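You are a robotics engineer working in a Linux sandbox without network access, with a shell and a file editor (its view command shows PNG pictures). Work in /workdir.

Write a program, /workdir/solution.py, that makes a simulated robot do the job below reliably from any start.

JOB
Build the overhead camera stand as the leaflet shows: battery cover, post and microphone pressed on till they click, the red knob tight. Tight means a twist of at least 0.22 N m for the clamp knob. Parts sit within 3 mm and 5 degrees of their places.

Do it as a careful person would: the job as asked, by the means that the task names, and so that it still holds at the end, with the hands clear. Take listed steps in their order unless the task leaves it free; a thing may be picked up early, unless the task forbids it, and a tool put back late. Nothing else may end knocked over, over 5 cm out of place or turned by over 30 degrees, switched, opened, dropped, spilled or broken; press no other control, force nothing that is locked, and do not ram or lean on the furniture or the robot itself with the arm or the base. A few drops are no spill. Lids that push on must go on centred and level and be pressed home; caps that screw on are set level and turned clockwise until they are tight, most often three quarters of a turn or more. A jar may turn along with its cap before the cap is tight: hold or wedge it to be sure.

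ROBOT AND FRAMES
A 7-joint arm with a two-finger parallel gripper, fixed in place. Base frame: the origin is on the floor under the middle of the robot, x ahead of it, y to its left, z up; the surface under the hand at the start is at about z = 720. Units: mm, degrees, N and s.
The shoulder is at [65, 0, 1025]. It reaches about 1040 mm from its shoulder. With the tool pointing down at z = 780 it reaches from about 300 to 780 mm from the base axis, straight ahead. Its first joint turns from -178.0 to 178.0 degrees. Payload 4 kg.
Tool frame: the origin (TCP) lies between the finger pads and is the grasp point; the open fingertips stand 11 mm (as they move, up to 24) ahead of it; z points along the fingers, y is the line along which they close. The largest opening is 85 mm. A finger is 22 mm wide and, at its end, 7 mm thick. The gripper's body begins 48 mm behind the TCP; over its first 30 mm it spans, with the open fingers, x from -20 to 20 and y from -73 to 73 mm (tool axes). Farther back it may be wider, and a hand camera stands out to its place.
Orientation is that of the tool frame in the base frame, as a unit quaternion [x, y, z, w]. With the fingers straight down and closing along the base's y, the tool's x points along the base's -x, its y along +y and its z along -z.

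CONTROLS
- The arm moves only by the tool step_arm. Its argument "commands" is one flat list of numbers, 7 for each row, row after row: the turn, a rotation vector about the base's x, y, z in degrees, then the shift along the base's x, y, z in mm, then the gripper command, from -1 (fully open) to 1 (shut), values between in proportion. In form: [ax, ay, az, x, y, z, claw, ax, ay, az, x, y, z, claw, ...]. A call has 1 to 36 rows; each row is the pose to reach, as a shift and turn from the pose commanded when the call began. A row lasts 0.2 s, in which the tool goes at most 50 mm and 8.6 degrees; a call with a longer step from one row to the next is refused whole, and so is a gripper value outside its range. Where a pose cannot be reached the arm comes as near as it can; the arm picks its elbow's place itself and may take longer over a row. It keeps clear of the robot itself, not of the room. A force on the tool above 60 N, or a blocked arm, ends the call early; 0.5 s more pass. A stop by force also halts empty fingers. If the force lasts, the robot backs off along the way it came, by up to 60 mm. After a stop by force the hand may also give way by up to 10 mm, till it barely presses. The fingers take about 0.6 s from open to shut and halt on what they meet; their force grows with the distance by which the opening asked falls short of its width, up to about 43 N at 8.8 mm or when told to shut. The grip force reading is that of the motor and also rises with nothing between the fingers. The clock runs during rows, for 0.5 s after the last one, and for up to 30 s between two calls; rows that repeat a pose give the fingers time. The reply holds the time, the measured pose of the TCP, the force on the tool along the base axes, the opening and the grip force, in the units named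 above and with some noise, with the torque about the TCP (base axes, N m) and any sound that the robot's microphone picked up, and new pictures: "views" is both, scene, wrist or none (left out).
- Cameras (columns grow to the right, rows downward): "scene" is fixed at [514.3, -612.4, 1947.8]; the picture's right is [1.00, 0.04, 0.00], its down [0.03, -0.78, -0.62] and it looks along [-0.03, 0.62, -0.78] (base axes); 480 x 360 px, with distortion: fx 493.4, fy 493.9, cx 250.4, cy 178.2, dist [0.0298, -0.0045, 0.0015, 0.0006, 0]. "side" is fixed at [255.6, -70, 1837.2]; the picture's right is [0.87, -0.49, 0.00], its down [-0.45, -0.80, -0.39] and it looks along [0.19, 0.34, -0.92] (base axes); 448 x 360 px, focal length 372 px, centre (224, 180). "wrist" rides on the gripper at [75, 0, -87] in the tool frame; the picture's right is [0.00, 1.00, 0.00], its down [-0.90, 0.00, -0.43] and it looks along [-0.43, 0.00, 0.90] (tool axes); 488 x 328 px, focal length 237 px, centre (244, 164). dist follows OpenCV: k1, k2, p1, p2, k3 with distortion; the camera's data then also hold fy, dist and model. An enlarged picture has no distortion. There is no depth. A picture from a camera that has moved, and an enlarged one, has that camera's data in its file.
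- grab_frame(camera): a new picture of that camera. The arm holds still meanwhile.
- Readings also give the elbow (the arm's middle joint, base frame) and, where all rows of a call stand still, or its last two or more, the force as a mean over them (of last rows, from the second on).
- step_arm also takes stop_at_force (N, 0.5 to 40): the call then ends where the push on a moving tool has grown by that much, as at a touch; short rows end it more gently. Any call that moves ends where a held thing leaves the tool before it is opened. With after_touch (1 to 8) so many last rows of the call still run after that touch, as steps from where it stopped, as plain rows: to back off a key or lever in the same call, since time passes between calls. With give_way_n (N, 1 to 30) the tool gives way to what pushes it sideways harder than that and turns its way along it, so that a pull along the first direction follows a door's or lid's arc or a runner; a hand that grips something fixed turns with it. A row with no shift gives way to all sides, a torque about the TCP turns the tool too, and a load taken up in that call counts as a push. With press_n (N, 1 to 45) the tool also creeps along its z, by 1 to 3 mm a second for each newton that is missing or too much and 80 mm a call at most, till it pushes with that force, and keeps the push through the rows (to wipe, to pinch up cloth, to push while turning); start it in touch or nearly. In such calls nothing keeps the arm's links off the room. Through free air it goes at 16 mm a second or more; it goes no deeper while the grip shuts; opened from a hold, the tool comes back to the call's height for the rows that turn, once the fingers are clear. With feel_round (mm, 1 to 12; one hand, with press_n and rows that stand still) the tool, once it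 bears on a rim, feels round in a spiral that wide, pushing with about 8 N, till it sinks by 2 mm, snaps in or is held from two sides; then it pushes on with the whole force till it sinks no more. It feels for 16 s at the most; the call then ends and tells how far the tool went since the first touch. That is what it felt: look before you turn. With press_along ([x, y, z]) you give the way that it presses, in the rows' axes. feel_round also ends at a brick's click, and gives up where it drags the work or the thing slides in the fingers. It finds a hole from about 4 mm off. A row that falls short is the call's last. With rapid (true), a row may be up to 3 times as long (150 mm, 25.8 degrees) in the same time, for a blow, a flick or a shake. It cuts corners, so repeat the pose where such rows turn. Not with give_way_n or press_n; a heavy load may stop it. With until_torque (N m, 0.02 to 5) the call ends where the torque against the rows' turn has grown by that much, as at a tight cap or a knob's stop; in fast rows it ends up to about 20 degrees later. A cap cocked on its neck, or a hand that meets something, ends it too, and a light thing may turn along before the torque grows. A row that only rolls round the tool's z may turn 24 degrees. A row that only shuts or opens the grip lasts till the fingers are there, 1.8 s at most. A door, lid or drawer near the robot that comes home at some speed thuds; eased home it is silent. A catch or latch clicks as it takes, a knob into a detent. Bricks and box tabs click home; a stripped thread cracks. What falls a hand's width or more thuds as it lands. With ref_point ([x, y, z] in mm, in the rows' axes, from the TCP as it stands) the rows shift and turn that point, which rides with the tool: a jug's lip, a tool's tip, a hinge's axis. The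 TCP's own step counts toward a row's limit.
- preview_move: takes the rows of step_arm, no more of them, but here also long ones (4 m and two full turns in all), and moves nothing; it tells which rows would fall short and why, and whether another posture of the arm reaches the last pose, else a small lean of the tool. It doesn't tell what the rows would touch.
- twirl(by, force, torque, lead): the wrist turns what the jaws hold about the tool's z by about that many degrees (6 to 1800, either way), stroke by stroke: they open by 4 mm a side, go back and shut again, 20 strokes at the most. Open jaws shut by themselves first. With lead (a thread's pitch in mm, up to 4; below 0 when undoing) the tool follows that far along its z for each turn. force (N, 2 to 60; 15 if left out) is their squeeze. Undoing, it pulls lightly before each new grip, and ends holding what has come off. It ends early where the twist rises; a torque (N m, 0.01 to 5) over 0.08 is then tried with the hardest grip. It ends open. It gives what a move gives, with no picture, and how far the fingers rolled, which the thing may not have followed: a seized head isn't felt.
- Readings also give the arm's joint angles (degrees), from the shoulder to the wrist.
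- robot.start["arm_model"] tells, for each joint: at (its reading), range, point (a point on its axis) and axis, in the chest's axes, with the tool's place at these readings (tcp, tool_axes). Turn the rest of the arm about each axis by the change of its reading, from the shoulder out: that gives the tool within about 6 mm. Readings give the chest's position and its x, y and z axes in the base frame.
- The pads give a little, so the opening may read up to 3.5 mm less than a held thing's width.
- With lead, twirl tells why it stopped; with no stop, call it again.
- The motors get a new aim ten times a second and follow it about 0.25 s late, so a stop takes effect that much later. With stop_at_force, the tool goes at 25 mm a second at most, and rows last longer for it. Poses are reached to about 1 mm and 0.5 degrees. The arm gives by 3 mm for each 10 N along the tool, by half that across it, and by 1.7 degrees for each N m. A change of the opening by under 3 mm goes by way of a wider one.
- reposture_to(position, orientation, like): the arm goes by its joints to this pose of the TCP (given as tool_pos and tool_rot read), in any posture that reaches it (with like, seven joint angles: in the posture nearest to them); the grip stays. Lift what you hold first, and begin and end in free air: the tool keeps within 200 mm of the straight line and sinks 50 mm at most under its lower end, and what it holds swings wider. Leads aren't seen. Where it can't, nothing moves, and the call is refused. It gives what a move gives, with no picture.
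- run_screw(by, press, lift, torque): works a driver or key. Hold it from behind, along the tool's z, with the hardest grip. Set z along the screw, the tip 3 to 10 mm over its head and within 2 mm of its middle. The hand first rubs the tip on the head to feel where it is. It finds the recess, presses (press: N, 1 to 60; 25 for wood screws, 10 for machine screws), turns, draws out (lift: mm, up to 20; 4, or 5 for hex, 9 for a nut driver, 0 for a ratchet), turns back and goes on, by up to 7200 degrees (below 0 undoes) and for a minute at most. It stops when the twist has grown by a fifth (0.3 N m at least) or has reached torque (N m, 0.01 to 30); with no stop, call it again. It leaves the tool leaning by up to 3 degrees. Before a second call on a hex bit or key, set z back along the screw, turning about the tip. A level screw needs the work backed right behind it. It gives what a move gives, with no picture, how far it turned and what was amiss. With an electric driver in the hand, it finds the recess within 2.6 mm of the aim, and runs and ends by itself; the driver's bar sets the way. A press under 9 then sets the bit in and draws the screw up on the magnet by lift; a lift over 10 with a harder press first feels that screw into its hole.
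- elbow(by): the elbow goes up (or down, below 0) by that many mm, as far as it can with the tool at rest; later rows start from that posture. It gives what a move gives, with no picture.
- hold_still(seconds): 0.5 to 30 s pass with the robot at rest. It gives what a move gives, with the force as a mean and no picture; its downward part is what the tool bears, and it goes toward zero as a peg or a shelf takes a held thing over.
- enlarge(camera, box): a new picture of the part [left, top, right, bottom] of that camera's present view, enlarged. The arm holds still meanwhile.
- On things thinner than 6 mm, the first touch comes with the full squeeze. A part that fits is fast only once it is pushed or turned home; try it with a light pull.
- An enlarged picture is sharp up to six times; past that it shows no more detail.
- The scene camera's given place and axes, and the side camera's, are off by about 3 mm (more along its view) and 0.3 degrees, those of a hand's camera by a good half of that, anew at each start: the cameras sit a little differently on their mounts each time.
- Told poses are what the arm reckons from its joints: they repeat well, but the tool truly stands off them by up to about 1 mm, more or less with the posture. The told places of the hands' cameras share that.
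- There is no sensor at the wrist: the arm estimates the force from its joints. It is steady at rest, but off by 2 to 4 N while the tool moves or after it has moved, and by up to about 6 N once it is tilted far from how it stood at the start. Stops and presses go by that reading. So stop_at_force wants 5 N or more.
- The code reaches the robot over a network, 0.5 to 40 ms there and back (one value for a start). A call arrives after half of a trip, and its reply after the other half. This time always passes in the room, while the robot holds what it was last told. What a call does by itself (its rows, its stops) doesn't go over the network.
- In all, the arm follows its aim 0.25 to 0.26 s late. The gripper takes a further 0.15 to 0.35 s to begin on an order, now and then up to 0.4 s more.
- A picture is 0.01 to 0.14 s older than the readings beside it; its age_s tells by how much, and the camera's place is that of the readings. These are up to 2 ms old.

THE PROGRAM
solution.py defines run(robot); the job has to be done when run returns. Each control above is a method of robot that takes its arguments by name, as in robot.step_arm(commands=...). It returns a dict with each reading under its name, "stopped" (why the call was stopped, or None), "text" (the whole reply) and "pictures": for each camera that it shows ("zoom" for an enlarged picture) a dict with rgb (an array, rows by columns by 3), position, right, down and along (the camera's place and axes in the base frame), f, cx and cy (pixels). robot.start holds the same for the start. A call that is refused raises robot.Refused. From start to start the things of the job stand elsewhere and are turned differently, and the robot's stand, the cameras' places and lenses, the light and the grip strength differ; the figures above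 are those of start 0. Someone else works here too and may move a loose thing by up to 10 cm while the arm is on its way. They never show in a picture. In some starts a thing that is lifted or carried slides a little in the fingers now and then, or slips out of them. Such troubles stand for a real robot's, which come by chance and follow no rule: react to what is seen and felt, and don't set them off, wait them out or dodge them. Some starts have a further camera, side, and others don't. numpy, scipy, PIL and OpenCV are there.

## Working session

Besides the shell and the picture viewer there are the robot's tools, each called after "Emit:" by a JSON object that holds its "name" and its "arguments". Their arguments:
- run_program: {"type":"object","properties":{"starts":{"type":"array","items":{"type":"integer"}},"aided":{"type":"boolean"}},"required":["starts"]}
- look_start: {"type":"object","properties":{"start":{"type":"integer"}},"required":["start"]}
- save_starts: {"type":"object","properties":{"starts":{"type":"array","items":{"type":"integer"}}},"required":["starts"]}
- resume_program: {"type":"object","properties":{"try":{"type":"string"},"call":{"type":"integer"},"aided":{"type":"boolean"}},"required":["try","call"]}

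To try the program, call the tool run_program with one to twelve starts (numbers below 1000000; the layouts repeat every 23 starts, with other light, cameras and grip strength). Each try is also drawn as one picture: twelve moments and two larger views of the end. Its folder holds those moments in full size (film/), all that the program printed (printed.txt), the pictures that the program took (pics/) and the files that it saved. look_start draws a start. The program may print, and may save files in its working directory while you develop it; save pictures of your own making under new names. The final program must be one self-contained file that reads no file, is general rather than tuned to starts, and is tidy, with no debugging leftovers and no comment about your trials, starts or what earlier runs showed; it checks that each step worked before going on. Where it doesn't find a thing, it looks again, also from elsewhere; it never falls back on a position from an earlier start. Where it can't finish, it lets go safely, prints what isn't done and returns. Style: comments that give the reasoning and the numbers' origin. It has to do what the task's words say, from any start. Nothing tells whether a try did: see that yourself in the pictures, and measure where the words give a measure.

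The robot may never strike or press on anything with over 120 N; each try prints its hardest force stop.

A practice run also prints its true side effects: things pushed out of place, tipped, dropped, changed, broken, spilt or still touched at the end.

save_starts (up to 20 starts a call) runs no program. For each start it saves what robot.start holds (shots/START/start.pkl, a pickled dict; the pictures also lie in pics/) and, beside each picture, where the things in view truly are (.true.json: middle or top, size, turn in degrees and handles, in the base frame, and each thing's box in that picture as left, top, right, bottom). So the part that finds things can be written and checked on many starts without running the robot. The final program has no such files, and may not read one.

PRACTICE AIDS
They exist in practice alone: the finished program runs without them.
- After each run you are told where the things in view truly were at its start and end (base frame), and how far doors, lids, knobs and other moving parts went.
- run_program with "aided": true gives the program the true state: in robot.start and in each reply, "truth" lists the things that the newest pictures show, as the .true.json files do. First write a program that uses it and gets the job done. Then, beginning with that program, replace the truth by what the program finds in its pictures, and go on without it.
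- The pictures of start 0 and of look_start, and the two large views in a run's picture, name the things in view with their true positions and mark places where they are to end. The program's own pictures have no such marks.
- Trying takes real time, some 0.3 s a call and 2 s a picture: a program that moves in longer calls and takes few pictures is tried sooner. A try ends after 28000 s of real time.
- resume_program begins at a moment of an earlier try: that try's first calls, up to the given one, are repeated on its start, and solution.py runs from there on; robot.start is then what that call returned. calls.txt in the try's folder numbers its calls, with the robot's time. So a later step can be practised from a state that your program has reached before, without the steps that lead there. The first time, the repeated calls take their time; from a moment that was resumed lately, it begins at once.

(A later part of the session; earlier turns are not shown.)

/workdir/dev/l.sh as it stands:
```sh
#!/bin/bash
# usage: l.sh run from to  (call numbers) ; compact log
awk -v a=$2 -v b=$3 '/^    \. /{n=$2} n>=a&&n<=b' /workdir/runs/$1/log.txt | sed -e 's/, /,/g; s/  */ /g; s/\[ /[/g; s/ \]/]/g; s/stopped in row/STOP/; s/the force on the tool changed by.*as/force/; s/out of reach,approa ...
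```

Emit:
{"name": "run_program", "arguments": {"starts": [7,3,2,4,0,1], "aided": true}}

```text
start 7: the program ran to its end; ended at 848 s after 523 calls; force stops 0; side effects: none; picture: runs/018_start7/film.png
truly, at the start (base frame, mm): green battery middle [177.0, 327.0, 745.0], turned -98.0 degrees; green battery middle [120.0, 387.0, 745.0], turned 116.0 degrees; spacer sleeve middle [203.0, 554.0, 778.0], turned 116.0 degrees; camera boom middle [341.0, 280.0, 751.0], turned -45.0 degrees; wide washer middle [487.0, 162.0, 741.0], turned -45.0 degrees; brass counterweight middle [358.0, 150.0, 731.0], turned -149.0 degrees; spot lamp middle [750.0, 114.0, 736.0], turned 60.0 degrees; small camera middle [485.0, 72.0, 754.0], turned 64.0 degrees; foam windscreen middle [711.0, 228.0, 752.0], turned 27.0 degrees; battery cover middle [62.0, 497.0, 760.0], turned 137.0 degrees; stand post middle [53.0, 610.0, 801.0], turned -136.0 degrees; clamp knob middle [646.0, 280.0, 745.0], turned -19.0 degrees; pencil microphone middle [204.0, 643.0, 769.0], turned -45.0 degrees; camera parts board middle [402.0, 346.0, 740.0], turned -45.0 degrees; camera stand base middle [441.0, 385.0, 752.0], turned -45.0 degrees
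truly, at the end (base frame, mm): green battery middle [438.0, 318.0, 769.0], turned -120.0 degrees; green battery middle [459.0, 297.0, 769.0], turned -16.0 degrees; spacer sleeve middle [444.0, 430.0, 826.0], turned 45.0 degrees; camera boom middle [467.0, 408.0, 891.0], turned -46.0 degrees; wide washer middle [444.0, 432.0, 895.0], turned -58.0 degrees; brass counterweight middle [397.0, 479.0, 893.0], turned -121.0 degrees; spot lamp middle [484.0, 391.0, 886.0], turned 30.0 degrees; small camera middle [527.0, 347.0, 888.0], turned -46.0 degrees; foam windscreen middle [338.0, 417.0, 813.0], turned 180.0 degrees; battery cover middle [448.0, 307.0, 772.0], turned -45.0 degrees; stand post middle [444.0, 431.0, 826.0], turned 136.0 degrees; clamp knob middle [444.0, 431.0, 910.0], turned 84.0 degrees; pencil microphone middle [338.0, 417.0, 782.0], turned -30.0 degrees; camera stand base middle [441.0, 385.0, 752.0], turned -45.0 degrees; camera parts board middle [402.0, 346.0, 740.0], turned -45.0 degrees; camera stand leaflet middle [660.0, 562.0, 853.0], turned -61.0 degrees
truly, parts that move: door lever turns from 0 (shut) to 40 (open) degrees: -0 at the start, -0 to -0 on the way, -0 at the end
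foam: there is no free way for the hand
foam: the fingers closed on something else than its width
foam: it has been moved
The stand is built.

start 3: the program ran to its end; ended at 915 s after 552 calls; force stops 0; side effects: none; picture: runs/018_start3/film.png
truly, at the start (base frame, mm): green battery middle [322.0, 199.0, 757.0], turned -2.0 degrees; green battery middle [288.0, 566.0, 757.0], turned 98.0 degrees; spacer sleeve middle [329.0, 525.0, 778.0], turned -98.0 degrees; camera boom middle [170.0, 312.0, 751.0], turned 132.0 degrees; wide washer middle [523.0, 56.0, 741.0], turned -45.0 degrees; brass counterweight middle [795.0, 65.0, 743.0], turned 139.0 degrees; spot lamp middle [764.0, -18.0, 736.0], turned 82.0 degrees; small camera middle [351.0, 125.0, 754.0], turned 84.0 degrees; foam windscreen middle [544.0, -53.0, 752.0], turned 68.0 degrees; battery cover middle [107.0, 511.0, 754.0], turned 0.0 degrees; stand post middle [131.0, 624.0, 733.0], turned 135.0 degrees; clamp knob middle [697.0, -81.0, 736.0], turned 109.0 degrees; pencil microphone middle [240.0, 537.0, 769.0], turned -45.0 degrees; camera parts board middle [438.0, 240.0, 740.0], turned -45.0 degrees; camera stand base middle [477.0, 279.0, 752.0], turned -45.0 degrees
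truly, at the end (base frame, mm): green battery middle [495.0, 191.0, 769.0], turned -112.0 degrees; green battery middle [473.0, 213.0, 769.0], turned 137.0 degrees; spacer sleeve middle [480.0, 325.0, 826.0], turned -136.0 degrees; camera boom middle [502.0, 301.0, 891.0], turned -47.0 degrees; wide washer middle [480.0, 326.0, 895.0], turned -57.0 degrees; brass counterweight middle [434.0, 375.0, 893.0], turned -166.0 degrees; spot lamp middle [519.0, 284.0, 886.0], turned 59.0 degrees; small camera middle [560.0, 239.0, 888.0], turned -47.0 degrees; foam windscreen middle [374.0, 311.0, 813.0], turned 151.0 degrees; battery cover middle [484.0, 201.0, 772.0], turned 135.0 degrees; stand post middle [480.0, 325.0, 826.0], turned 135.0 degrees; clamp knob middle [480.0, 325.0, 910.0], turned -154.0 degrees; pencil microphone middle [374.0, 311.0, 782.0], turned -21.0 degrees; camera stand base middle [477.0, 279.0, 752.0], turned -45.0 degrees; camera parts board middle [438.0, 240.0, 740.0], turned -45.0 degrees; camera stand leaflet middle [637.0, 559.0, 853.0], turned -37.0 degrees
boom: the fingers closed on something else than its width
The stand is built.

start 2: the program ran to its end; ended at 1289 s after 797 calls; force stops 0; side effects: none; picture: runs/018_start2/film.png
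truly, at the start (base frame, mm): green battery middle [698.0, 205.0, 745.0], turned -44.0 degrees; green battery middle [539.0, 398.0, 757.0], turned -34.0 degrees; spacer sleeve middle [412.0, 373.0, 778.0], turned -122.0 degrees; camera boom middle [464.0, 234.0, 751.0], turned 0.0 degrees; wide washer middle [459.0, -130.0, 741.0], turned -90.0 degrees; brass counterweight middle [622.0, -246.0, 743.0], turned -104.0 degrees; spot lamp middle [750.0, -307.0, 736.0], turned 145.0 degrees; small camera middle [650.0, -167.0, 754.0], turned 2.0 degrees; foam windscreen middle [544.0, -348.0, 740.0], turned 30.0 degrees; battery cover middle [538.0, 498.0, 741.0], turned 1.0 degrees; stand post middle [622.0, 551.0, 733.0], turned 96.0 degrees; clamp knob middle [401.0, -182.0, 745.0], turned -134.0 degrees; pencil microphone middle [599.0, 410.0, 769.0], turned -90.0 degrees
truly, at the end (base frame, mm): green battery middle [535.0, -15.0, 769.0], turned -146.0 degrees; green battery middle [535.0, 16.0, 769.0], turned -80.0 degrees; spacer sleeve middle [621.0, 89.0, 826.0], turned 179.0 degrees; camera boom middle [619.0, 57.0, 891.0], turned -93.0 degrees; wide washer middle [621.0, 90.0, 895.0], turned -131.0 degrees; brass counterweight middle [623.0, 158.0, 893.0], turned -36.0 degrees; spot lamp middle [618.0, 33.0, 886.0], turned -89.0 degrees; small camera middle [615.0, -28.0, 888.0], turned 87.0 degrees; foam windscreen middle [536.0, 155.0, 813.0], turned 147.0 degrees; battery cover middle [535.0, 0.0, 772.0], turned 90.0 degrees; stand post middle [620.0, 90.0, 826.0], turned 89.0 degrees; clamp knob middle [620.0, 90.0, 910.0], turned -7.0 degrees; pencil microphone middle [536.0, 155.0, 782.0], turned -79.0 degrees
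truly, parts that move: door lever turns from 0 (shut) to 40 (open) degrees: -0 at the start, -0 to -0 on the way, -0 at the end
cover: there is no way to set it down
cover: it has been moved
cover: it won't stand up
foam: stopped in row 11: the held thing left the tool; the commanded pose is now the measured one
foam: it is nowhere to be seen
foam: it is nowhere to be seen
foam: it is nowhere to be seen
Not done: foam

start 4: the program ran to its end; ended at 356 s after 221 calls; force stops 0; side effects: none; picture: runs/018_start4/film.png
truly, at the start (base frame, mm): green battery middle [136.0, 491.0, 745.0], turned -40.0 degrees; green battery middle [421.0, 432.0, 757.0], turned 124.0 degrees; spacer sleeve middle [355.0, 349.0, 778.0], turned -149.0 degrees; camera boom middle [431.0, 128.0, 751.0], turned 129.0 degrees; wide washer middle [558.0, 21.0, 741.0], turned -45.0 degrees; brass counterweight middle [624.0, -105.0, 743.0], turned 68.0 degrees; spot lamp middle [627.0, 33.0, 748.0], turned 56.0 degrees; small camera middle [738.0, -10.0, 754.0], turned -36.0 degrees; foam windscreen middle [766.0, 122.0, 752.0], turned 22.0 degrees; battery cover middle [322.0, 448.0, 760.0], turned 154.0 degrees; stand post middle [275.0, 240.0, 813.0], turned -58.0 degrees; clamp knob middle [786.0, -78.0, 733.0], turned -82.0 degrees; pencil microphone middle [275.0, 501.0, 769.0], turned -45.0 degrees; camera parts board middle [473.0, 204.0, 740.0], turned -45.0 degrees; camera stand base middle [512.0, 243.0, 752.0], turned -45.0 degrees
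truly, at the end (base frame, mm): green battery middle [530.0, 155.0, 769.0], turned -168.0 degrees; green battery middle [509.0, 177.0, 769.0], turned 81.0 degrees; spacer sleeve middle [515.0, 290.0, 826.0], turned -134.0 degrees; camera boom middle [393.0, 100.0, 751.0], turned 119.0 degrees; wide washer middle [558.0, 21.0, 741.0], turned -45.0 degrees; brass counterweight middle [624.0, -105.0, 743.0], turned 68.0 degrees; spot lamp middle [627.0, 33.0, 748.0], turned 56.0 degrees; small camera middle [738.0, -10.0, 754.0], turned -36.0 degrees; foam windscreen middle [766.0, 122.0, 752.0], turned 22.0 degrees; battery cover middle [519.0, 166.0, 772.0], turned 135.0 degrees; stand post middle [515.0, 289.0, 826.0], turned -44.0 degrees; clamp knob middle [786.0, -78.0, 733.0], turned -82.0 degrees; pencil microphone middle [275.0, 501.0, 769.0], turned -45.0 degrees; camera parts board middle [473.0, 204.0, 740.0], turned -45.0 degrees; camera stand base middle [512.0, 243.0, 752.0], turned -45.0 degrees
boom: the fingers closed on something else than its width
boom: the fingers closed on something else than its width
boom: the fingers closed on something else than its width
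boom: the fingers closed on something else than its width
Not done: boom, washer, knob, weight, lamp, camera, mic, foam

start 0: the program ran to its end; ended at 421 s after 254 calls; force stops 0; side effects: none; picture: runs/018_start0/film.png
truly, at the start (base frame, mm): green battery middle [263.0, 501.0, 757.0], turned -74.0 degrees; green battery middle [262.0, 309.0, 757.0], turned 146.0 degrees; spacer sleeve middle [117.0, 318.0, 766.0], turned -135.0 degrees; camera boom middle [262.0, 216.0, 751.0], turned 132.0 degrees; wide washer middle [523.0, 56.0, 741.0], turned -45.0 degrees; brass counterweight middle [747.0, -64.0, 731.0], turned -22.0 degrees; spot lamp middle [843.0, 57.0, 739.0], turned 82.0 degrees; small camera middle [701.0, 154.0, 754.0], turned 120.0 degrees; foam windscreen middle [716.0, 65.0, 752.0], turned 0.0 degrees; battery cover middle [221.0, 629.0, 754.0], turned 0.0 degrees; stand post middle [155.0, 482.0, 813.0], turned 6.0 degrees; clamp knob middle [613.0, -44.0, 745.0], turned 71.0 degrees; pencil microphone middle [240.0, 537.0, 769.0], turned -45.0 degrees; door lever middle [-342.0, 608.0, 1021.0], turned to -0.0 degrees (shut 0.0, open 40.0)
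truly, at the end (base frame, mm): green battery middle [472.0, 212.0, 769.0], turned -141.0 degrees; green battery middle [494.0, 191.0, 769.0], turned 43.0 degrees; spacer sleeve middle [479.0, 325.0, 826.0], turned -134.0 degrees; camera boom middle [178.0, 321.0, 751.0], turned 95.0 degrees; wide washer middle [523.0, 56.0, 741.0], turned -45.0 degrees; brass counterweight middle [747.0, -64.0, 731.0], turned -22.0 degrees; spot lamp middle [843.0, 57.0, 739.0], turned 82.0 degrees; small camera middle [701.0, 154.0, 754.0], turned 120.0 degrees; foam windscreen middle [716.0, 65.0, 752.0], turned 0.0 degrees; battery cover middle [484.0, 201.0, 772.0], turned -45.0 degrees; stand post middle [480.0, 325.0, 826.0], turned -45.0 degrees; clamp knob middle [613.0, -44.0, 745.0], turned 71.0 degrees; pencil microphone middle [240.0, 537.0, 769.0], turned -45.0 degrees; camera parts board middle [438.0, 240.0, 740.0], turned -45.0 degrees; camera stand base middle [476.0, 279.0, 752.0], turned -45.0 degrees
truly, parts that move: door lever turns from 0 (shut) to 40 (open) degrees: -0 at the start, -0 to -0 on the way, -0 at the end
boom: the fingers closed on something else than its width
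boom: the fingers closed on something else than its width
boom: the fingers closed on something else than its width
boom: the fingers closed on something else than its width
Not done: boom, washer, knob, weight, lamp, camera, mic, foam

start 1: the program ran to its end; ended at 1459 s after 803 calls; force stops 0; side effects: none; picture: runs/018_start1/film.png
truly, at the start (base frame, mm): green battery middle [135.0, 745.0, 733.0], turned -132.0 degrees; green battery middle [216.0, 284.0, 745.0], turned -168.0 degrees; spacer sleeve middle [129.0, 452.0, 778.0], turned 149.0 degrees; camera boom middle [287.0, 355.0, 751.0], turned 131.0 degrees; wide washer middle [452.0, 197.0, 741.0], turned -45.0 degrees; brass counterweight middle [679.0, 162.0, 743.0], turned -46.0 degrees; spot lamp middle [732.0, 212.0, 748.0], turned 54.0 degrees; small camera middle [518.0, 66.0, 754.0], turned 6.0 degrees; foam windscreen middle [679.0, 270.0, 752.0], turned -105.0 degrees; battery cover middle [177.0, 549.0, 760.0], turned 156.0 degrees; stand post middle [100.0, 605.0, 813.0], turned -168.0 degrees; clamp knob middle [611.0, 222.0, 745.0], turned 115.0 degrees; pencil microphone middle [169.0, 678.0, 769.0], turned -45.0 degrees
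truly, at the end (base frame, mm): green battery middle [402.0, 354.0, 769.0], turned -34.0 degrees; green battery middle [423.0, 333.0, 769.0], turned 89.0 degrees; spacer sleeve middle [410.0, 468.0, 826.0], turned 134.0 degrees; camera boom middle [431.0, 443.0, 891.0], turned -49.0 degrees; wide washer middle [410.0, 468.0, 895.0], turned -74.0 degrees; brass counterweight middle [365.0, 518.0, 893.0], turned 7.0 degrees; spot lamp middle [447.0, 424.0, 886.0], turned 132.0 degrees; small camera middle [487.0, 379.0, 888.0], turned 131.0 degrees; foam windscreen middle [304.0, 454.0, 813.0], turned 0.0 degrees; battery cover middle [413.0, 343.0, 772.0], turned 135.0 degrees; stand post middle [409.0, 467.0, 826.0], turned 134.0 degrees; clamp knob middle [409.0, 467.0, 910.0], turned -123.0 degrees; pencil microphone middle [303.0, 453.0, 782.0], turned -35.0 degrees; camera stand base middle [406.0, 421.0, 752.0], turned -45.0 degrees; camera parts board middle [367.0, 382.0, 740.0], turned -45.0 degrees; camera stand leaflet middle [688.0, 522.0, 853.0], turned -47.0 degrees
truly, parts that move: door lever turns from 0 (shut) to 40 (open) degrees: -0 at the start, -0 to -0 on the way, -0 at the end
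first battery: there is no way to set it down
camera: it is nowhere to be seen
camera: it is nowhere to be seen
foam: there is no free way for the hand
foam: the held thing left the tool
The stand is built.
```

```bash
cd /workdir; grep -n "> do\|SETBACK" runs/018_start7/log.txt | cut -c1-150; dev/l.sh 018_start7 290 372 170 | grep -v match | head -120
```

```text
60:> do first battery @ 47
101:> do second battery @ 71
143:> do cover @ 96
190:> do post @ 122
235:> do sleeve @ 148
276:> do boom @ 173
316:> do washer @ 197
356:> do knob @ 221
487:> do weight @ 334
526:> do lamp @ 358
566:> do camera @ 382
606:> do mic @ 406
651:> do foam @ 432
680: ! lower SETBACK there is no free way for the hand
681:! do SETBACK there is no free way for the hand
702:> do foam @ 455
753:  ! pick SETBACK the fingers closed on something else than its width
754: ! fetch SETBACK the fingers closed on something else than its width
755:! do SETBACK the fingers closed on something else than its width
758:> do foam @ 485
771:  ! pick SETBACK it has been moved
772: ! fetch SETBACK it has been moved
773:! do SETBACK it has been moved
776:> do foam @ 491
 . 290 step 2 t 510.6 [443.8,431.4,933.9] F [0.7,0.4,6.5] Mz 0.12 yaw -65.1 w 36.8 41.8 j [62,43,28,67,-19,74,-100] 
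 . 291 step 2 t 511.6 [443.8,431.3,934.0] F [1.7,-0.8,7.5] Mz 0.1 yaw -75.5 w 36.8 42.2 j [63,43,30,67,-20,74,-109] 
 . 292 step 2 t 512.5 [443.9,431.3,933.9] F [1.9,0.0,6.4] Mz 0.24 yaw -85.4 w 36.8 41.5 j [64,43,32,67,-22,75,-118] 
 . 293 step 2 t 514.2 [444.1,431.3,934.0] F [-0.4,-0.1,-0.5] Mz 0.23 yaw -85.4 w 48.3 0.0 j [64,43,32,67,-22,75,-118] 
 . 294 step 1 t 515.0 [442.5,431.3,933.8] F [-0.2,0.0,-0.3] Mz 0.25 yaw -85.4 w 48.3 0.1 j [64,43,32,67,-22,74,-119] 
 . 295 step 32 t 521.9 [443.4,431.1,933.8] F [0.2,0.0,-0.3] Mz 0.02 yaw -161.6 w 48.3 0.1 j [31,45,-35,66,25,75,133] 
 . 296 step 2 t 523.7 [443.4,430.9,933.7] F [0.2,0.2,-0.3] Mz 0.07 yaw -161.7 w 38.1 41.7 j [31,45,-35,66,25,75,133] 
 . 297 step 1 t 524.5 [443.4,431.0,933.7] F [-0.9,-1.2,7.3] Mz 0.08 yaw -161.7 w 38.1 41.8 j [32,45,-35,66,25,75,133] 
 . 298 step 2 t 525.4 [443.4,431.1,933.7] F [-1.3,-1.9,7.1] Mz 0.17 yaw -171.7 w 38.1 41.8 j [33,45,-32,66,24,74,124] 
 . 299 step 2 t 526.3 [443.4,431.2,933.7] F [0.0,-0.9,7.4] Mz 0.01 yaw 178.3 w 38.1 41.8 j [34,45,-30,66,22,74,115] 
 . 300 step 2 t 527.3 [443.4,431.4,933.6] F [-1.4,-1.6,7.0] Mz -0.01 yaw 168.2 w 38.1 42.1 j [35,44,-28,65,20,74,106] 
 . 301 step 2 t 528.2 [443.3,431.5,933.6] F [0.5,-0.2,6.3] Mz 0.19 yaw 158.2 w 38.1 42.1 j [36,44,-26,65,19,74,97] 
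 . 302 step 2 t 529.1 [443.4,431.4,933.5] F [-0.3,0.5,7.4] Mz 0.15 yaw 148.3 w 38.1 42.2 j [37,43,-23,65,17,73,88] 
 . 303 step 2 t 530.1 [443.5,431.5,933.5] F [0.4,-0.3,7.4] Mz 0.09 yaw 138.2 w 38.1 42.0 j [38,43,-21,65,15,73,79] 
 . 304 step 2 t 531.0 [443.7,431.7,933.5] F [0.0,-0.5,7.3] Mz 0.02 yaw 128.4 w 38.1 41.1 j [39,43,-19,65,14,73,70] 
 . 305 step 2 t 531.9 [443.7,431.6,933.5] F [1.9,0.9,6.5] Mz 0.03 yaw 118.2 w 38.1 41.7 j [40,43,-17,65,12,73,61] 
 . 306 step 2 t 532.9 [443.8,431.6,933.4] F [1.1,0.5,6.4] Mz -0.04 yaw 108.1 w 38.1 41.2 j [41,42,-14,66,10,72,53] 
 . 307 step 2 t 533.8 [443.9,431.6,933.4] F [1.3,1.3,6.7] Mz 0.0 yaw 98.0 w 38.1 42.1 j [42,42,-12,66,8,72,44] 
 . 308 step 2 t 534.7 [444.0,431.6,933.4] F [1.8,1.4,7.2] Mz 0.01 yaw 88.1 w 38.1 41.6 j [43,41,-8,66,6,71,35] 
 . 309 step 2 t 535.6 [444.1,431.6,933.3] F [0.2,1.3,7.2] Mz -0.03 yaw 78.4 w 38.1 42.1 j [44,41,-6,66,4,71,27] 
 . 310 step 2 t 536.6 [444.2,431.6,933.3] F [-0.5,0.4,5.7] Mz 0.05 yaw 68.0 w 38.1 41.8 j [46,41,-4,66,2,71,18] 
 . 311 step 2 t 537.5 [444.3,431.5,933.2] F [-0.6,-2.4,6.2] Mz 0.19 yaw 58.2 w 38.1 42.3 j [47,41,-1,66,1,71,9] 
 . 312 step 2 t 538.4 [444.4,431.4,933.2] F [0.4,-2.6,7.4] Mz 0.13 yaw 48.0 w 38.1 41.8 j [48,41,0,67,0,70,0] 
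 . 313 step 2 t 539.4 [444.4,431.4,933.1] F [-0.3,-2.1,6.1] Mz -0.03 yaw 38.3 w 38.1 41.8 j [49,41,2,67,-1,70,-8] 
 . 314 step 2 t 540.3 [444.4,431.3,933.1] F [0.0,-1.2,6.5] Mz 0.2 yaw 28.2 w 38.1 41.9 j [50,41,5,67,-3,71,-17] 
 . 315 step 2 t 541.2 [444.4,431.1,933.1] F [0.9,-0.9,6.8] Mz 0.09 yaw 18.3 w 38.1 40.9 j [52,40,7,67,-4,70,-26] 
 . 316 step 2 t 542.2 [444.4,431.1,933.0] F [0.5,-0.4,7.1] Mz 0.18 yaw 8.3 w 38.1 41.7 j [53,41,9,67,-6,71,-35] 
 . 317 step 2 t 543.1 [444.5,431.0,933.0] F [-0.7,-0.9,7.6] Mz 0.19 yaw -1.7 w 38.1 41.6 j [54,41,12,67,-7,71,-44] 
 . 318 step 2 t 544.0 [444.3,431.0,933.0] F [-0.2,0.0,7.3] Mz 0.24 yaw -11.7 w 38.1 41.6 j [55,41,14,67,-9,71,-53] 
 . 319 step 2 t 545.0 [444.3,430.7,932.8] F [1.1,-0.5,6.7] Mz 0.26 yaw -21.6 w 38.1 41.8 j [57,41,17,67,-10,71,-62] 
 . 320 step 2 t 545.9 [444.3,430.5,932.8] F [-0.1,0.3,7.1] Mz 0.18 yaw -31.8 w 38.1 41.5 j [58,41,19,67,-12,72,-71] 
 . 321 step 2 t 546.8 [444.3,430.5,932.7] F [0.2,0.8,7.1] Mz 0.02 yaw -41.7 w 38.1 41.5 j [59,42,21,67,-14,72,-80] 
 . 322 step 2 t 547.8 [444.2,430.5,932.7] F [-0.2,0.2,5.4] Mz 0.31 yaw -51.4 w 38.1 41.6 j [60,42,23,67,-15,73,-89] 
 . 323 step 2 t 549.5 [444.3,430.5,932.7] F [-1.0,0.8,-0.3] Mz 0.12 yaw -51.4 w 48.3 0.0 j [60,42,23,67,-15,73,-89] 
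 . 324 step 1 t 550.2 [442.3,431.4,932.5] F [-0.4,0.0,-0.5] Mz 0.13 yaw -52.1 w 48.3 0.1 j [60,42,24,68,-15,72,-90] 
 . 325 step 2 t 552.3 [443.4,431.0,933.2] F [2.1,1.6,-1.6] Mz 0.05 yaw -52.0 w 38.1 41.6 j [60,41,23,68,-15,72,-89] 
 . 326 step 1 t 553.0 [443.4,431.0,933.2] F [1.3,0.1,7.2] Mz 0.06 yaw -52.0 w 38.1 41.6 j [60,41,23,68,-15,72,-89] 
 . 327 step 3 t 554.1 [443.5,431.1,933.2] F [1.2,-0.1,8.7] Mz 0.54 yaw -69.4 w 38.1 42.2 j [62,42,27,68,-18,73,-105] 
 . 328 step 2 t 555.9 [443.5,431.1,933.2] F [-0.1,0.7,0.2] Mz -0.05 yaw -69.4 w 48.3 0.1 j [62,42,27,68,-18,73,-105] 
 < tighten = True cpu 0 
 > release 38 @ 328
 . 329 step 2 t 557.2 [443.5,431.1,933.2] F [-0.2,0.7,-0.1] Mz -0.03 w 62.4 0.1 j [62,42,27,68,-18,73,-105] 
 . 330 step 3 t 558.4 [443.2,430.6,965.6] F [0.2,0.0,-1.7] Mz 0.08 w 62.4 0.1 j [62,41,28,64,-17,77,-106] 
 < release 38 = None cpu 0 
 > inspect knob [443.6 430.5 896.5]/0 @ 330
 . 331 step 3 t 559.8 [451.9,399.9,1031.7] F [-0.7,0.3,0.2] Mz 0.1 w 62.4 0.0 j [54,33,25,66,-23,81,-99] 
 . 333 step 12 t 562.9 [474.5,435.4,1031.5] F [-0.1,-1.4,0.3] Mz -0.14 w 62.4 0.0 j [45,52,9,27,-12,108,-33] 
 < inspect knob = True cpu 0 
< do knob = None cpu 2 
> do weight @ 334
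 > fetch weight @ 334
 . 335 step 10 t 565.8 [396.5,123.3,879.0] F [-0.4,-0.3,-0.9] Mz 0.28 w 62.4 0.1 j [28,24,19,112,-18,53,-29] 
 . 337 step 14 t 569.2 [374.5,195.2,878.5] F [-0.3,-1.2,0.3] Mz -0.05 w 62.4 0.0 j [34,26,-1,107,6,54,27] 
 < look_closely weight = True cpu 0 
 < fitting_grip weight = grip(pitch 0 tcp [0. 0. 29.] open 64 lift [-40. 0. 15.]) cpu 0 
 > pick weight grip(pitch 0 tcp [0. 0. 29.] open 64 lift [-40. 0. 15.]) @ 338
 . 339 step 5 t 571.0 [355.9,149.9,787.5] F [-0.3,-0.1,0.6] Mz 0.11 w 64.3 0.0 j [28,30,1,127,-1,22,18] 
 . 341 step 4 9.0 t 572.4 [356.1,150.6,768.4] F [-0.2,-0.2,1.6] Mz 0.21 w 64.3 0.0 j [27,33,1,127,-1,18,18] 
 . 342 step 5 9.0 t 573.9 [357.4,150.3,749.0] F [-0.9,-0.2,1.1] Mz -0.01 w 64.3 0.0 j [27,36,1,128,-1,15,17] 
 . 343 step 2 t 576.2 [357.3,150.2,749.0] F [-1.3,0.2,0.5] Mz -0.06 w 38.7 41.6 j [27,36,0,128,-1,15,18] 
 . 344 step 6 t 577.9 [317.0,149.8,764.2] F [0.4,0.2,-2.7] Mz 0.12 w 38.7 41.4 j [31,32,1,134,-2,13,15] 
 < pick weight = None cpu 0 
 < fetch weight = None cpu 0 
 > take_aim weight @ 344
 . 345 step 17 t 582.1 [387.9,449.6,955.3] F [-1.0,-0.6,-1.3] Mz -0.09 w 38.7 40.3 j [50,38,-6,69,3,73,18] 
 < look_at_held = None cpu 0 held [0.8 -0.1 28.6] [0.1 -0.1]
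 < take_aim weight = [396.7 479.1 909.5]/180 cpu 0 ERR [-0.8 -0.7 -0.6] tilt 0.5/0 yaw -46.7/-47.0
 > lower weight [396.7 479.1 909.5]/180 @ 348
 . 349 step 2 t 583.3 [396.9,478.6,956.9] F [0.3,0.1,-2.5] Mz -0.07 w 38.7 40.3 j [52,42,-5,61,3,77,16] 
 . 350 step 3 t 584.4 [397.2,479.1,949.6] F [-0.3,0.2,-1.3] Mz 0.08 w 38.7 40.3 j [52,42,-5,62,3,76,16] 
 . 351 step 3 t 585.6 [396.4,479.0,940.9] F [0.4,0.6,-2.1] Mz 0.21 w 38.7 40.1 j [52,43,-5,62,4,75,15] 
 . 352 step 15 6.0 t 589.1 [396.2,478.9,911.3] F [-1.1,-0.1,0.5] Mz 0.28 w 38.7 40.9 j [52,44,-5,66,4,70,15] 
 < lower weight = True cpu 0 
 > release 41 @ 352
 . 353 step 2 t 590.4 [396.3,479.0,909.9] F [-0.7,-0.1,0.9] Mz 0.25 w 53.1 0.0 j [52,44,-5,66,4,70,15] 
 . 354 step 3 t 591.7 [396.8,479.2,951.5] F [0.3,-1.0,-2.0] Mz -0.05 w 53.1 0.0 j [52,42,-5,62,3,76,16] 
 < release 41 = None cpu 0 
 > inspect weight [396.8 479.6 880.8]/1 @ 354
 . 355 step 4 t 593.2 [403.3,488.6,1019.0] F [-0.9,-0.3,-1.0] Mz 0.03 w 53.1 0.1 j [54,42,-1,49,1,88,0] 
 . 357 step 14 t 596.7 [367.1,493.8,1014.9] F [0.5,0.4,-0.8] Mz 0.24 w 53.1 0.1 j [54,40,-18,56,21,85,84] 
 < inspect weight = True cpu 1 
< do weight = None cpu 1 
> do lamp @ 358
 > fetch lamp @ 358
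 . 359 step 14 t 600.5 [719.4,151.6,883.1] F [-0.9,0.3,-0.7] Mz 0.09 w 53.1 0.0 j [12,56,-12,46,20,74,105] 
 . 361 step 27 t 606.6 [757.5,92.4,890.3] F [-1.5,0.2,-1.1] Mz 0.11 w 53.1 0.1 j [9,67,14,20,-13,93,-75] 
 < look_closely lamp = True cpu 0 
 < fitting_grip lamp = grip(pitch 0 tcp [0. 0. 38.] open 62 lift [0. 0. 35.]) cpu 0 
 > pick lamp grip(pitch 0 tcp [0. 0. 38.] open 62 lift [0. 0. 35.]) @ 362
 . 363 step 12 t 609.8 [749.9,113.8,797.3] F [-1.6,0.0,0.2] Mz 0.06 w 62.4 0.0 j [9,68,2,34,-2,77,6] 
 . 365 step 4 9.0 t 611.2 [749.8,113.4,777.8] F [-0.9,0.8,-0.4] Mz 0.16 w 62.4 0.1 j [9,70,2,34,-2,75,6] 
 . 366 step 5 9.0 t 612.8 [749.7,113.5,758.5] F [1.0,0.8,0.0] Mz 0.18 w 62.4 0.0 j [10,71,4,36,-4,72,6] 
 . 367 step 2 t 614.3 [749.7,113.6,758.7] F [0.8,0.4,0.1] Mz 0.17 w 38.1 41.6 j [10,71,4,36,-4,72,6] 
 . 368 step 5 t 616.0 [750.0,113.7,794.2] F [0.1,-0.3,-1.6] Mz 0.11 w 38.1 41.3 j [10,68,4,34,-4,76,6] 
 < pick lamp = None cpu 0 
 < fetch lamp = None cpu 1 
 > take_aim lamp @ 368
 . 369 step 23 t 621.3 [440.5,355.4,938.7] F [-0.1,0.3,-0.8] Mz 0.2 w 38.1 41.5 j [48,34,9,79,-4,67,-55] 
 < look_at_held = None cpu 0 held [0.7 0.1 38.1] [-0.2 0.1]
 < take_aim lamp = [483.1 390.7 907.8]/179 cpu 0 ERR [0.1 -0.5 -0.5] tilt 0.5/0 yaw -46.1/-46.0
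 > lower lamp [483.1 390.7 907.8]/179 @ 372
```

View /workdir/runs/018_start7/film.png

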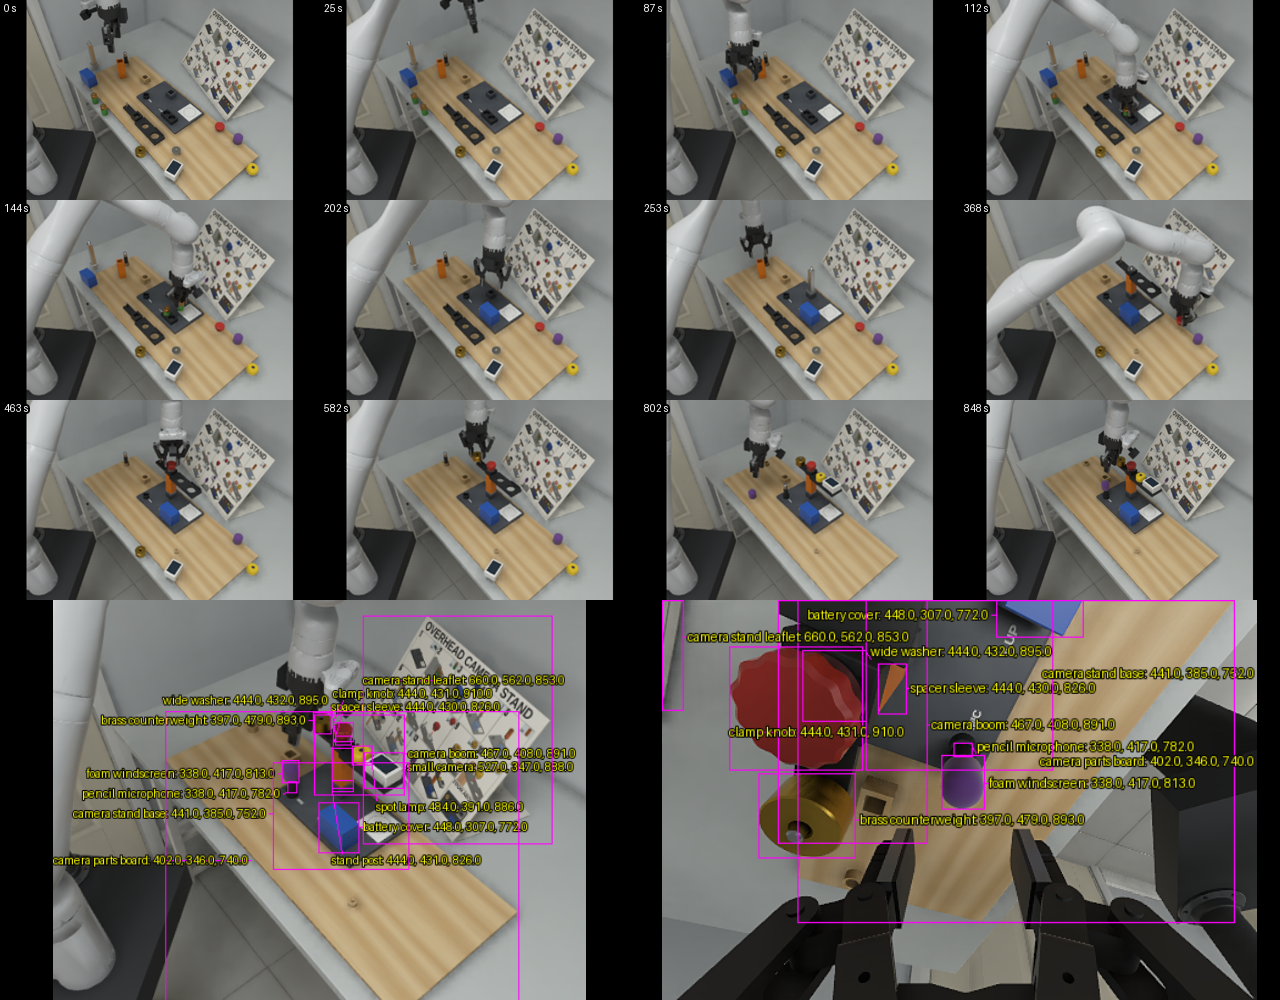

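```bash
cd /workdir && dev/l.sh 018_start7 432 523 175 | sed 's/ j \[[^]]*\]//' | grep -v "match foam 0.[012]" | head -150
```

```text
 . 433 step 18 t 714.0 [663.5,246.1,900.9] F [-0.1,-0.2,-0.5] Mz 0.15 w 31.7 0.0 
 . 435 step 27 t 720.0 [726.9,213.1,907.2] F [-0.4,0.3,-0.6] Mz 0.07 w 31.7 0.1 
 match foam 0.60 ERR [-0.9 -0.9 -0.4] tilt 0.1/0 yaw -24.4/27.0
 match foam 0.43 ERR [-0.8 -1. -6.7] tilt 179.2/0 yaw 92.7/27.0
 match foam 0.60 ERR [-0.9 -0.9 -0.4] tilt 0.0/0 yaw -24.2/27.0
 < search foam = 0.60 [710.1 228.1 731.6]/0 cpu 1 ERR [-0.9 -0.9 -0.4] tilt 0.0/0 yaw -24.0/27.0
 < look_closely foam = True cpu 2 
 < fitting_grip foam = grip(pitch 0 tcp [0. 0. 36.] open 58 lift [0. 0. 35.]) cpu 0 
 > pick foam grip(pitch 0 tcp [0. 0. 36.] open 58 lift [0. 0. 35.]) @ 436
 . 437 step 9 t 724.0 [709.3,228.4,817.3] F [-0.1,1.1,0.6] Mz -0.01 w 58.2 0.1 
 match foam 0.72 ERR [-0.8 -0.6 -0.4] tilt 0.0/0 yaw -24.0/27.0
 . 439 step 5 9.0 t 725.6 [709.6,228.4,792.0] F [-1.1,0.6,0.3] Mz 0.28 w 58.2 0.2 
 . 440 step 7 9.0 t 727.5 [710.2,227.9,767.2] F [-1.0,0.2,0.4] Mz 0.1 w 58.2 0.1 
 . 441 step 2 t 729.0 [710.7,228.4,767.5] F [0.0,0.3,0.4] Mz 0.14 w 30.4 1.6 
 . 442 step 5 t 730.6 [710.5,228.3,802.8] F [-0.3,0.4,-2.1] Mz -0.18 w 30.4 1.1 
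 < pick foam = None cpu 0 
 < fetch foam = None cpu 2 
 > take_aim foam @ 442
 . 443 step 27 t 736.6 [331.0,388.5,873.2] F [-0.5,0.2,1.1] Mz 0.18 w 30.4 1.2 
 match foam 0.41 ERR [-0.1 -0.3 -0.9] tilt 0.8/0 yaw 29.8/82.0
 match foam 0.48 ERR [-0.6 -0.9 -2.1] tilt 1.1/0 yaw 29.8/82.0
 match foam 0.48 ERR [-0.6 -0.9 -2.1] tilt 1.1/0 yaw 29.8/82.0
 match foam 0.67 ERR [-4. -13. -8.3] tilt 47.9/0 yaw 18.9/82.0
 match foam 0.67 ERR [-4. -13. -8.3] tilt 47.9/0 yaw 18.9/82.0
 < look_at_held = None cpu 0 held [-29. -0.1 36.8] [42.6 -0.2]
 < take_aim foam = [336. 408.7 839.]/132 cpu 0 ERR [-0.2 -0.1 -0.6] tilt 0.4/0 yaw -45.2/-30.0
 > lower foam [336. 408.7 839.]/132 @ 446
 ! lower SETBACK there is no free way for the hand
! do SETBACK there is no free way for the hand
> let_go there is no free way for the hand @ 446
 > set_down @ 446
 match foam 0.67 ERR [-3.9 -13. -8.] tilt 47.9/0 yaw 18.9/82.0
 match foam 0.67 ERR [-3.8 -12.6 -7.6] tilt 47.8/0 yaw 19.0/82.0
 < look_at_held = None cpu 0 held [-28.9 -0. 36.5] [42.6 -0.3]
 . 448 step 18 t 741.4 [197.9,414.5,808.5] F [-0.6,-1.1,1.0] Mz -0.22 w 30.4 1.2 
 . 449 elbo 0 200 t 743.5 [197.3,414.6,808.1] F [-2.3,-2.3,0.6] Mz -0.48 w 30.4 0.8 {'OOR': 'row 1'}
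 match foam 0.61 ERR [2.4 -0.8 -14.6] tilt 0.8/48 yaw 120.3/175.0
 match foam 0.63 ERR [2.4 -0.8 -13.7] tilt 0.5/48 yaw 120.3/175.0
 match foam 0.48 ERR [-2.8 0.7 -8.3] tilt 53.9/48 yaw 105.4/175.0
 < look_at_held = None cpu 0 held [-27.9 -0.3 37.4] [42.2 -0.3]
 . 451 step 2 t 744.6 [198.1,414.6,807.1] F [-1.9,-2.4,0.8] Mz -0.41 w 30.4 1.1 
 . 452 step 3 t 745.7 [198.4,414.2,784.9] F [-2.3,-0.9,2.5] Mz -0.12 w 30.4 1.5 
 . 453 step 4 6.0 t 747.1 [197.9,414.3,777.4] F [-2.2,-0.5,2.4] Mz 0.05 w 30.4 1.3 
 > release 60 @ 453
 . 454 step 2 t 748.4 [197.9,414.3,777.3] F [-1.5,-0.5,2.6] Mz -0.04 w 44.2 0.0 
 . 455 step 5 t 750.7 [240.7,402.9,817.6] F [-2.3,-1.1,-0.1] Mz -0.25 w 44.2 0.1 
 < release 60 = None cpu 0 
 < set_down = None cpu 0 
< let_go there is no free way for the hand = None cpu 0 
> do foam @ 455
 > fetch foam @ 455
 . 456 step 10 t 753.3 [139.8,422.7,900.5] F [1.2,1.7,-0.6] Mz 0.06 w 44.2 0.0 
 . 458 step 12 t 756.4 [186.5,465.8,899.5] F [-0.9,-0.4,-0.7] Mz 0.06 w 44.2 0.0 
 match foam 0.30 ERR [-4.7 1.4 -0.7] tilt 18.1/90 yaw -154.6/-112.0
 < search foam = 0.69 [179.9 418.1 748.5]/90 cpu 1 ERR [-0.6 -0.5 0.5] tilt 90.0/90 yaw 161.4/-112.0
 < look_closely foam = True cpu 1 
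 < fitting_grip foam = None cpu 0 
 < righting foam = grip(pitch 50 tcp [-10. 0. 28.] open 58 lift [0. 0. 35.]) 0 cpu 0 
 > pick foam grip(pitch 50 tcp [-10. 0. 28.] open 58 lift [0. 0. 35.]) @ 459
 . 460 step 17 t 761.3 [241.2,393.3,804.9] F [-1.9,-0.1,0.4] Mz -0.03 w 57.9 0.1 
 match foam 0.81 ERR [-0.9 -0.1 0.7] tilt 90.0/90 yaw -17.6/-112.0
 . 462 step 7 9.0 t 763.3 [222.0,401.3,782.4] F [-1.1,-1.0,0.4] Mz -0.17 w 57.9 0.0 
 . 463 step 8 9.0 t 765.5 [205.6,408.2,758.4] F [-0.4,-1.3,0.1] Mz -0.06 w 57.9 0.0 
 . 464 step 2 t 766.8 [205.6,408.2,758.4] F [-0.9,-1.1,0.7] Mz -0.1 w 31.7 1.5 
 . 465 step 5 t 768.3 [205.5,407.6,793.9] F [-1.2,-1.0,-1.2] Mz -0.39 w 31.7 1.7 
 < pick foam = None cpu 0 
 > set_down 0 @ 465
 match foam 0.76 ERR [-0.6 0.5 1.2] tilt 90.5/91 yaw 158.0/-107.0
 match foam 0.76 ERR [-0.6 0.7 1.2] tilt 91.3/91 yaw 157.9/-107.0
 < look_at_held = None cpu 0 held [15. -0. 25.1] [-44.1 0.3]
 . 467 step 20 t 773.0 [180.8,418.7,789.1] F [1.2,2.4,-1.6] Mz -0.19 w 31.7 0.9 
 . 468 elbo 0 200 t 775.0 [180.5,418.6,788.9] F [-0.2,2.8,-1.4] Mz -0.21 w 31.7 1.2 {'OOR': 'row 1'}
 match foam 0.63 ERR [-1.1 0.4 -0.1] tilt 1.5/3 yaw -15.0/180.0
 match foam 0.70 ERR [-0. -0. -0.5] tilt 4.0/3 yaw -15.0/180.0
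 < look_at_held = None cpu 0 held [15. 0.4 25.7] [-44.9 0.3]
 . 470 step 2 t 776.0 [178.9,418.0,789.2] F [0.1,3.6,-0.9] Mz -0.33 w 31.7 2.2 
 . 471 step 3 t 777.1 [179.2,417.9,767.0] F [0.0,3.6,0.9] Mz -0.22 w 31.7 1.9 
 . 472 step 4 6.0 t 778.5 [178.4,418.4,760.0] F [1.2,3.6,0.8] Mz -0.22 w 31.7 1.3 
 > release 60 @ 472
 . 473 step 2 t 779.6 [178.5,418.3,759.4] F [0.9,2.7,-0.1] Mz -0.22 w 46.4 0.1 
 . 474 step 5 t 781.3 [133.3,430.1,796.8] F [1.7,2.6,-1.2] Mz -0.07 w 46.4 0.0 
 < release 60 = None cpu 0 
 < set_down 0 = None cpu 0 
 . 475 step 7 t 783.3 [144.5,438.4,901.6] F [0.0,0.2,-1.4] Mz 0.0 w 46.4 0.0 
 . 477 step 14 t 786.8 [218.9,455.3,901.0] F [-1.0,-0.4,-0.7] Mz 0.11 w 46.4 0.0 
 match foam 0.56 ERR [-0.2 -1. -0.3] tilt 0.1/0 yaw 119.2/180.0
 match foam 0.41 ERR [-0.3 -0.9 -6.2] tilt 179.8/0 yaw -119.0/180.0
 match foam 0.56 ERR [-0.2 -1. -0.4] tilt 0.0/0 yaw 119.7/180.0
 < search foam = 0.56 [189.8 415. 731.6]/0 cpu 1 ERR [-0.2 -1. -0.4] tilt 0.0/0 yaw 113.6/180.0
 < look_closely foam = True cpu 1 
 < fitting_grip foam = grip(pitch 0 tcp [0. 0. 36.] open 58 lift [0. 0. 35.]) cpu 0 
 > pick foam grip(pitch 0 tcp [0. 0. 36.] open 58 lift [0. 0. 35.]) @ 478
 . 479 step 4 t 789.0 [190.0,415.1,817.6] F [0.1,-0.6,-0.4] Mz 0.08 w 58.2 0.1 
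 match foam 0.61 ERR [-0.2 -0.6 -0.4] tilt 0.0/0 yaw 119.6/180.0
 . 481 step 6 9.0 t 790.9 [189.5,415.2,792.7] F [-0.2,-0.4,1.1] Mz 0.11 w 58.2 0.0 
 . 482 step 7 9.0 t 792.8 [189.8,415.6,766.9] F [-1.3,-0.2,1.4] Mz 0.23 w 58.2 0.0 
 . 483 step 2 t 794.3 [190.1,415.5,767.0] F [-1.4,-0.7,1.0] Mz 0.17 w 29.4 2.4 
 . 484 step 2 t 795.7 [190.1,415.5,767.0] F [-1.3,-0.6,0.1] Mz 0.13 w 57.6 0.1 
 . 485 step 3 t 796.8 [189.9,415.4,817.5] F [-1.5,0.2,-1.1] Mz 0.1 w 57.6 0.0 
 ! pick SETBACK the fingers closed on something else than its width
 ! fetch SETBACK the fingers closed on something else than its width
! do SETBACK the fingers closed on something else than its width
> let_go the fingers closed on something else than its width @ 485
< let_go the fingers closed on something else than its width = None cpu 0 
> do foam @ 485
 > fetch foam @ 485
 . 486 step 4 t 798.2 [187.5,464.7,900.4] F [-0.6,-1.2,-1.0] Mz -0.04 w 57.6 0.1 
 . 488 step 14 t 801.7 [239.0,409.4,900.1] F [-1.1,0.6,-0.4] Mz 0.2 w 57.6 0.1 
 match foam 0.56 ERR [-0.5 0.2 -0.2] tilt 0.1/0 yaw -20.8/179.0
 match foam 0.41 ERR [-0.4 0.2 -6.1] tilt 179.6/0 yaw 177.3/179.0
 match foam 0.56 ERR [-0.5 0.1 -0.4] tilt 0.0/0 yaw -20.9/179.0
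 < search foam = 0.55 [189.5 415.1 731.6]/0 cpu 1 ERR [-0.5 0.1 -0.4] tilt 0.0/0 yaw -12.7/179.0
 < look_closely foam = True cpu 1 
 < fitting_grip foam = grip(pitch 0 tcp [0. 0. 36.] open 58 lift [0. 0. 35.]) cpu 0 
 > pick foam grip(pitch 0 tcp [0. 0. 36.] open 58 lift [0. 0. 35.]) @ 489
 . 490 step 11 t 805.3 [189.3,415.7,817.1] F [0.6,-1.5,-0.2] Mz 0.12 w 57.6 0.0 
 ! pick SETBACK it has been moved
 ! fetch SETBACK it has been moved
! do SETBACK it has been moved
> let_go it has been moved @ 491
< let_go it has been moved = None cpu 0 
> do foam @ 491
 > fetch foam @ 491
 . 492 step 4 t 806.9 [203.8,462.2,900.4] F [-1.2,-0.6,-1.1] Mz 0.01 w 57.6 0.1 
 . 494 step 14 t 810.4 [233.9,392.4,899.5] F [-0.8,-0.6,-1.2] Mz -0.18 w 57.6 0.0 
 < search foam = 0.00 None cpu 0 
 < look_closely foam = False cpu 0 
 . 496 step 4 t 811.9 [237.3,390.5,1031.2] F [-0.3,0.2,-1.2] Mz 0.05 w 57.6 0.0 
 . 498 step 19 t 816.4 [168.1,465.1,1030.6] F [0.0,0.2,-1.3] Mz 0.02 w 57.6 0.1 
 < search foam = 0.60 [259.6 472.3 731.5]/0 cpu 0 ERR [-0.4 -0.7 -0.5] tilt 0.0/0 yaw -35.4/175.0
 < look_round [189. 415. 752.] = None cpu 1 
 . 500 step 5 t 818.7 [229.8,512.3,899.4] F [-0.3,0.1,-1.9] Mz -0.21 w 57.6 0.1 
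 . 502 step 14 t 822.1 [303.4,495.0,899.7] F [-1.8,-0.3,-0.3] Mz 0.1 w 57.6 0.1 
 match foam 0.56 ERR [-0.6 -0.7 -0.3] tilt 0.1/0 yaw 35.4/175.0
 match foam 0.41 ERR [-0.6 -0.6 -6.1] tilt 179.6/0 yaw -102.3/175.0
 match foam 0.56 ERR [-0.6 -0.8 -0.4] tilt 0.0/0 yaw 35.9/175.0
 < search foam = 0.56 [259.4 472.2 731.6]/0 cpu 1 ERR [-0.6 -0.8 -0.4] tilt 0.0/0 yaw 23.2/175.0
 < look_closely foam = True cpu 1 
 < fitting_grip foam = grip(pitch 0 tcp [0. 0. 36.] open 58 lift [0. 0. 35.]) cpu 0 
 > pick foam grip(pitch 0 tcp [0. 0. 36.] open 58 lift [0. 0. 35.]) @ 503
 . 504 step 7 t 825.0 [259.0,472.8,817.5] F [0.2,0.3,-0.2] Mz 0.06 w 57.6 0.1 
 match foam 0.61 ERR [-0.5 -0.7 -0.4] tilt 0.0/0 yaw 23.1/175.0
 . 506 step 5 9.0 t 826.7 [259.8,472.7,792.1] F [-0.1,0.4,0.2] Mz 0.22 w 57.6 0.1 
 . 507 step 7 9.0 t 828.6 [259.5,472.6,766.9] F [-1.2,0.3,1.2] Mz 0.03 w 57.6 0.0 
 . 508 step 2 t 830.0 [259.5,472.6,766.9] F [-0.9,0.5,0.8] Mz 0.01 w 31.4 1.2 
 . 509 step 5 t 831.5 [258.9,472.6,802.9] F [-0.4,0.2,-1.9] Mz -0.08 w 31.4 1.1 
 < pick foam = None cpu 0 
 < fetch foam = None cpu 2 
 > take_aim foam @ 509
 . 510 step 8 t 833.7 [329.8,387.2,871.3] F [-1.9,1.3,-1.6] Mz 0.02 w 31.4 1.2 
```

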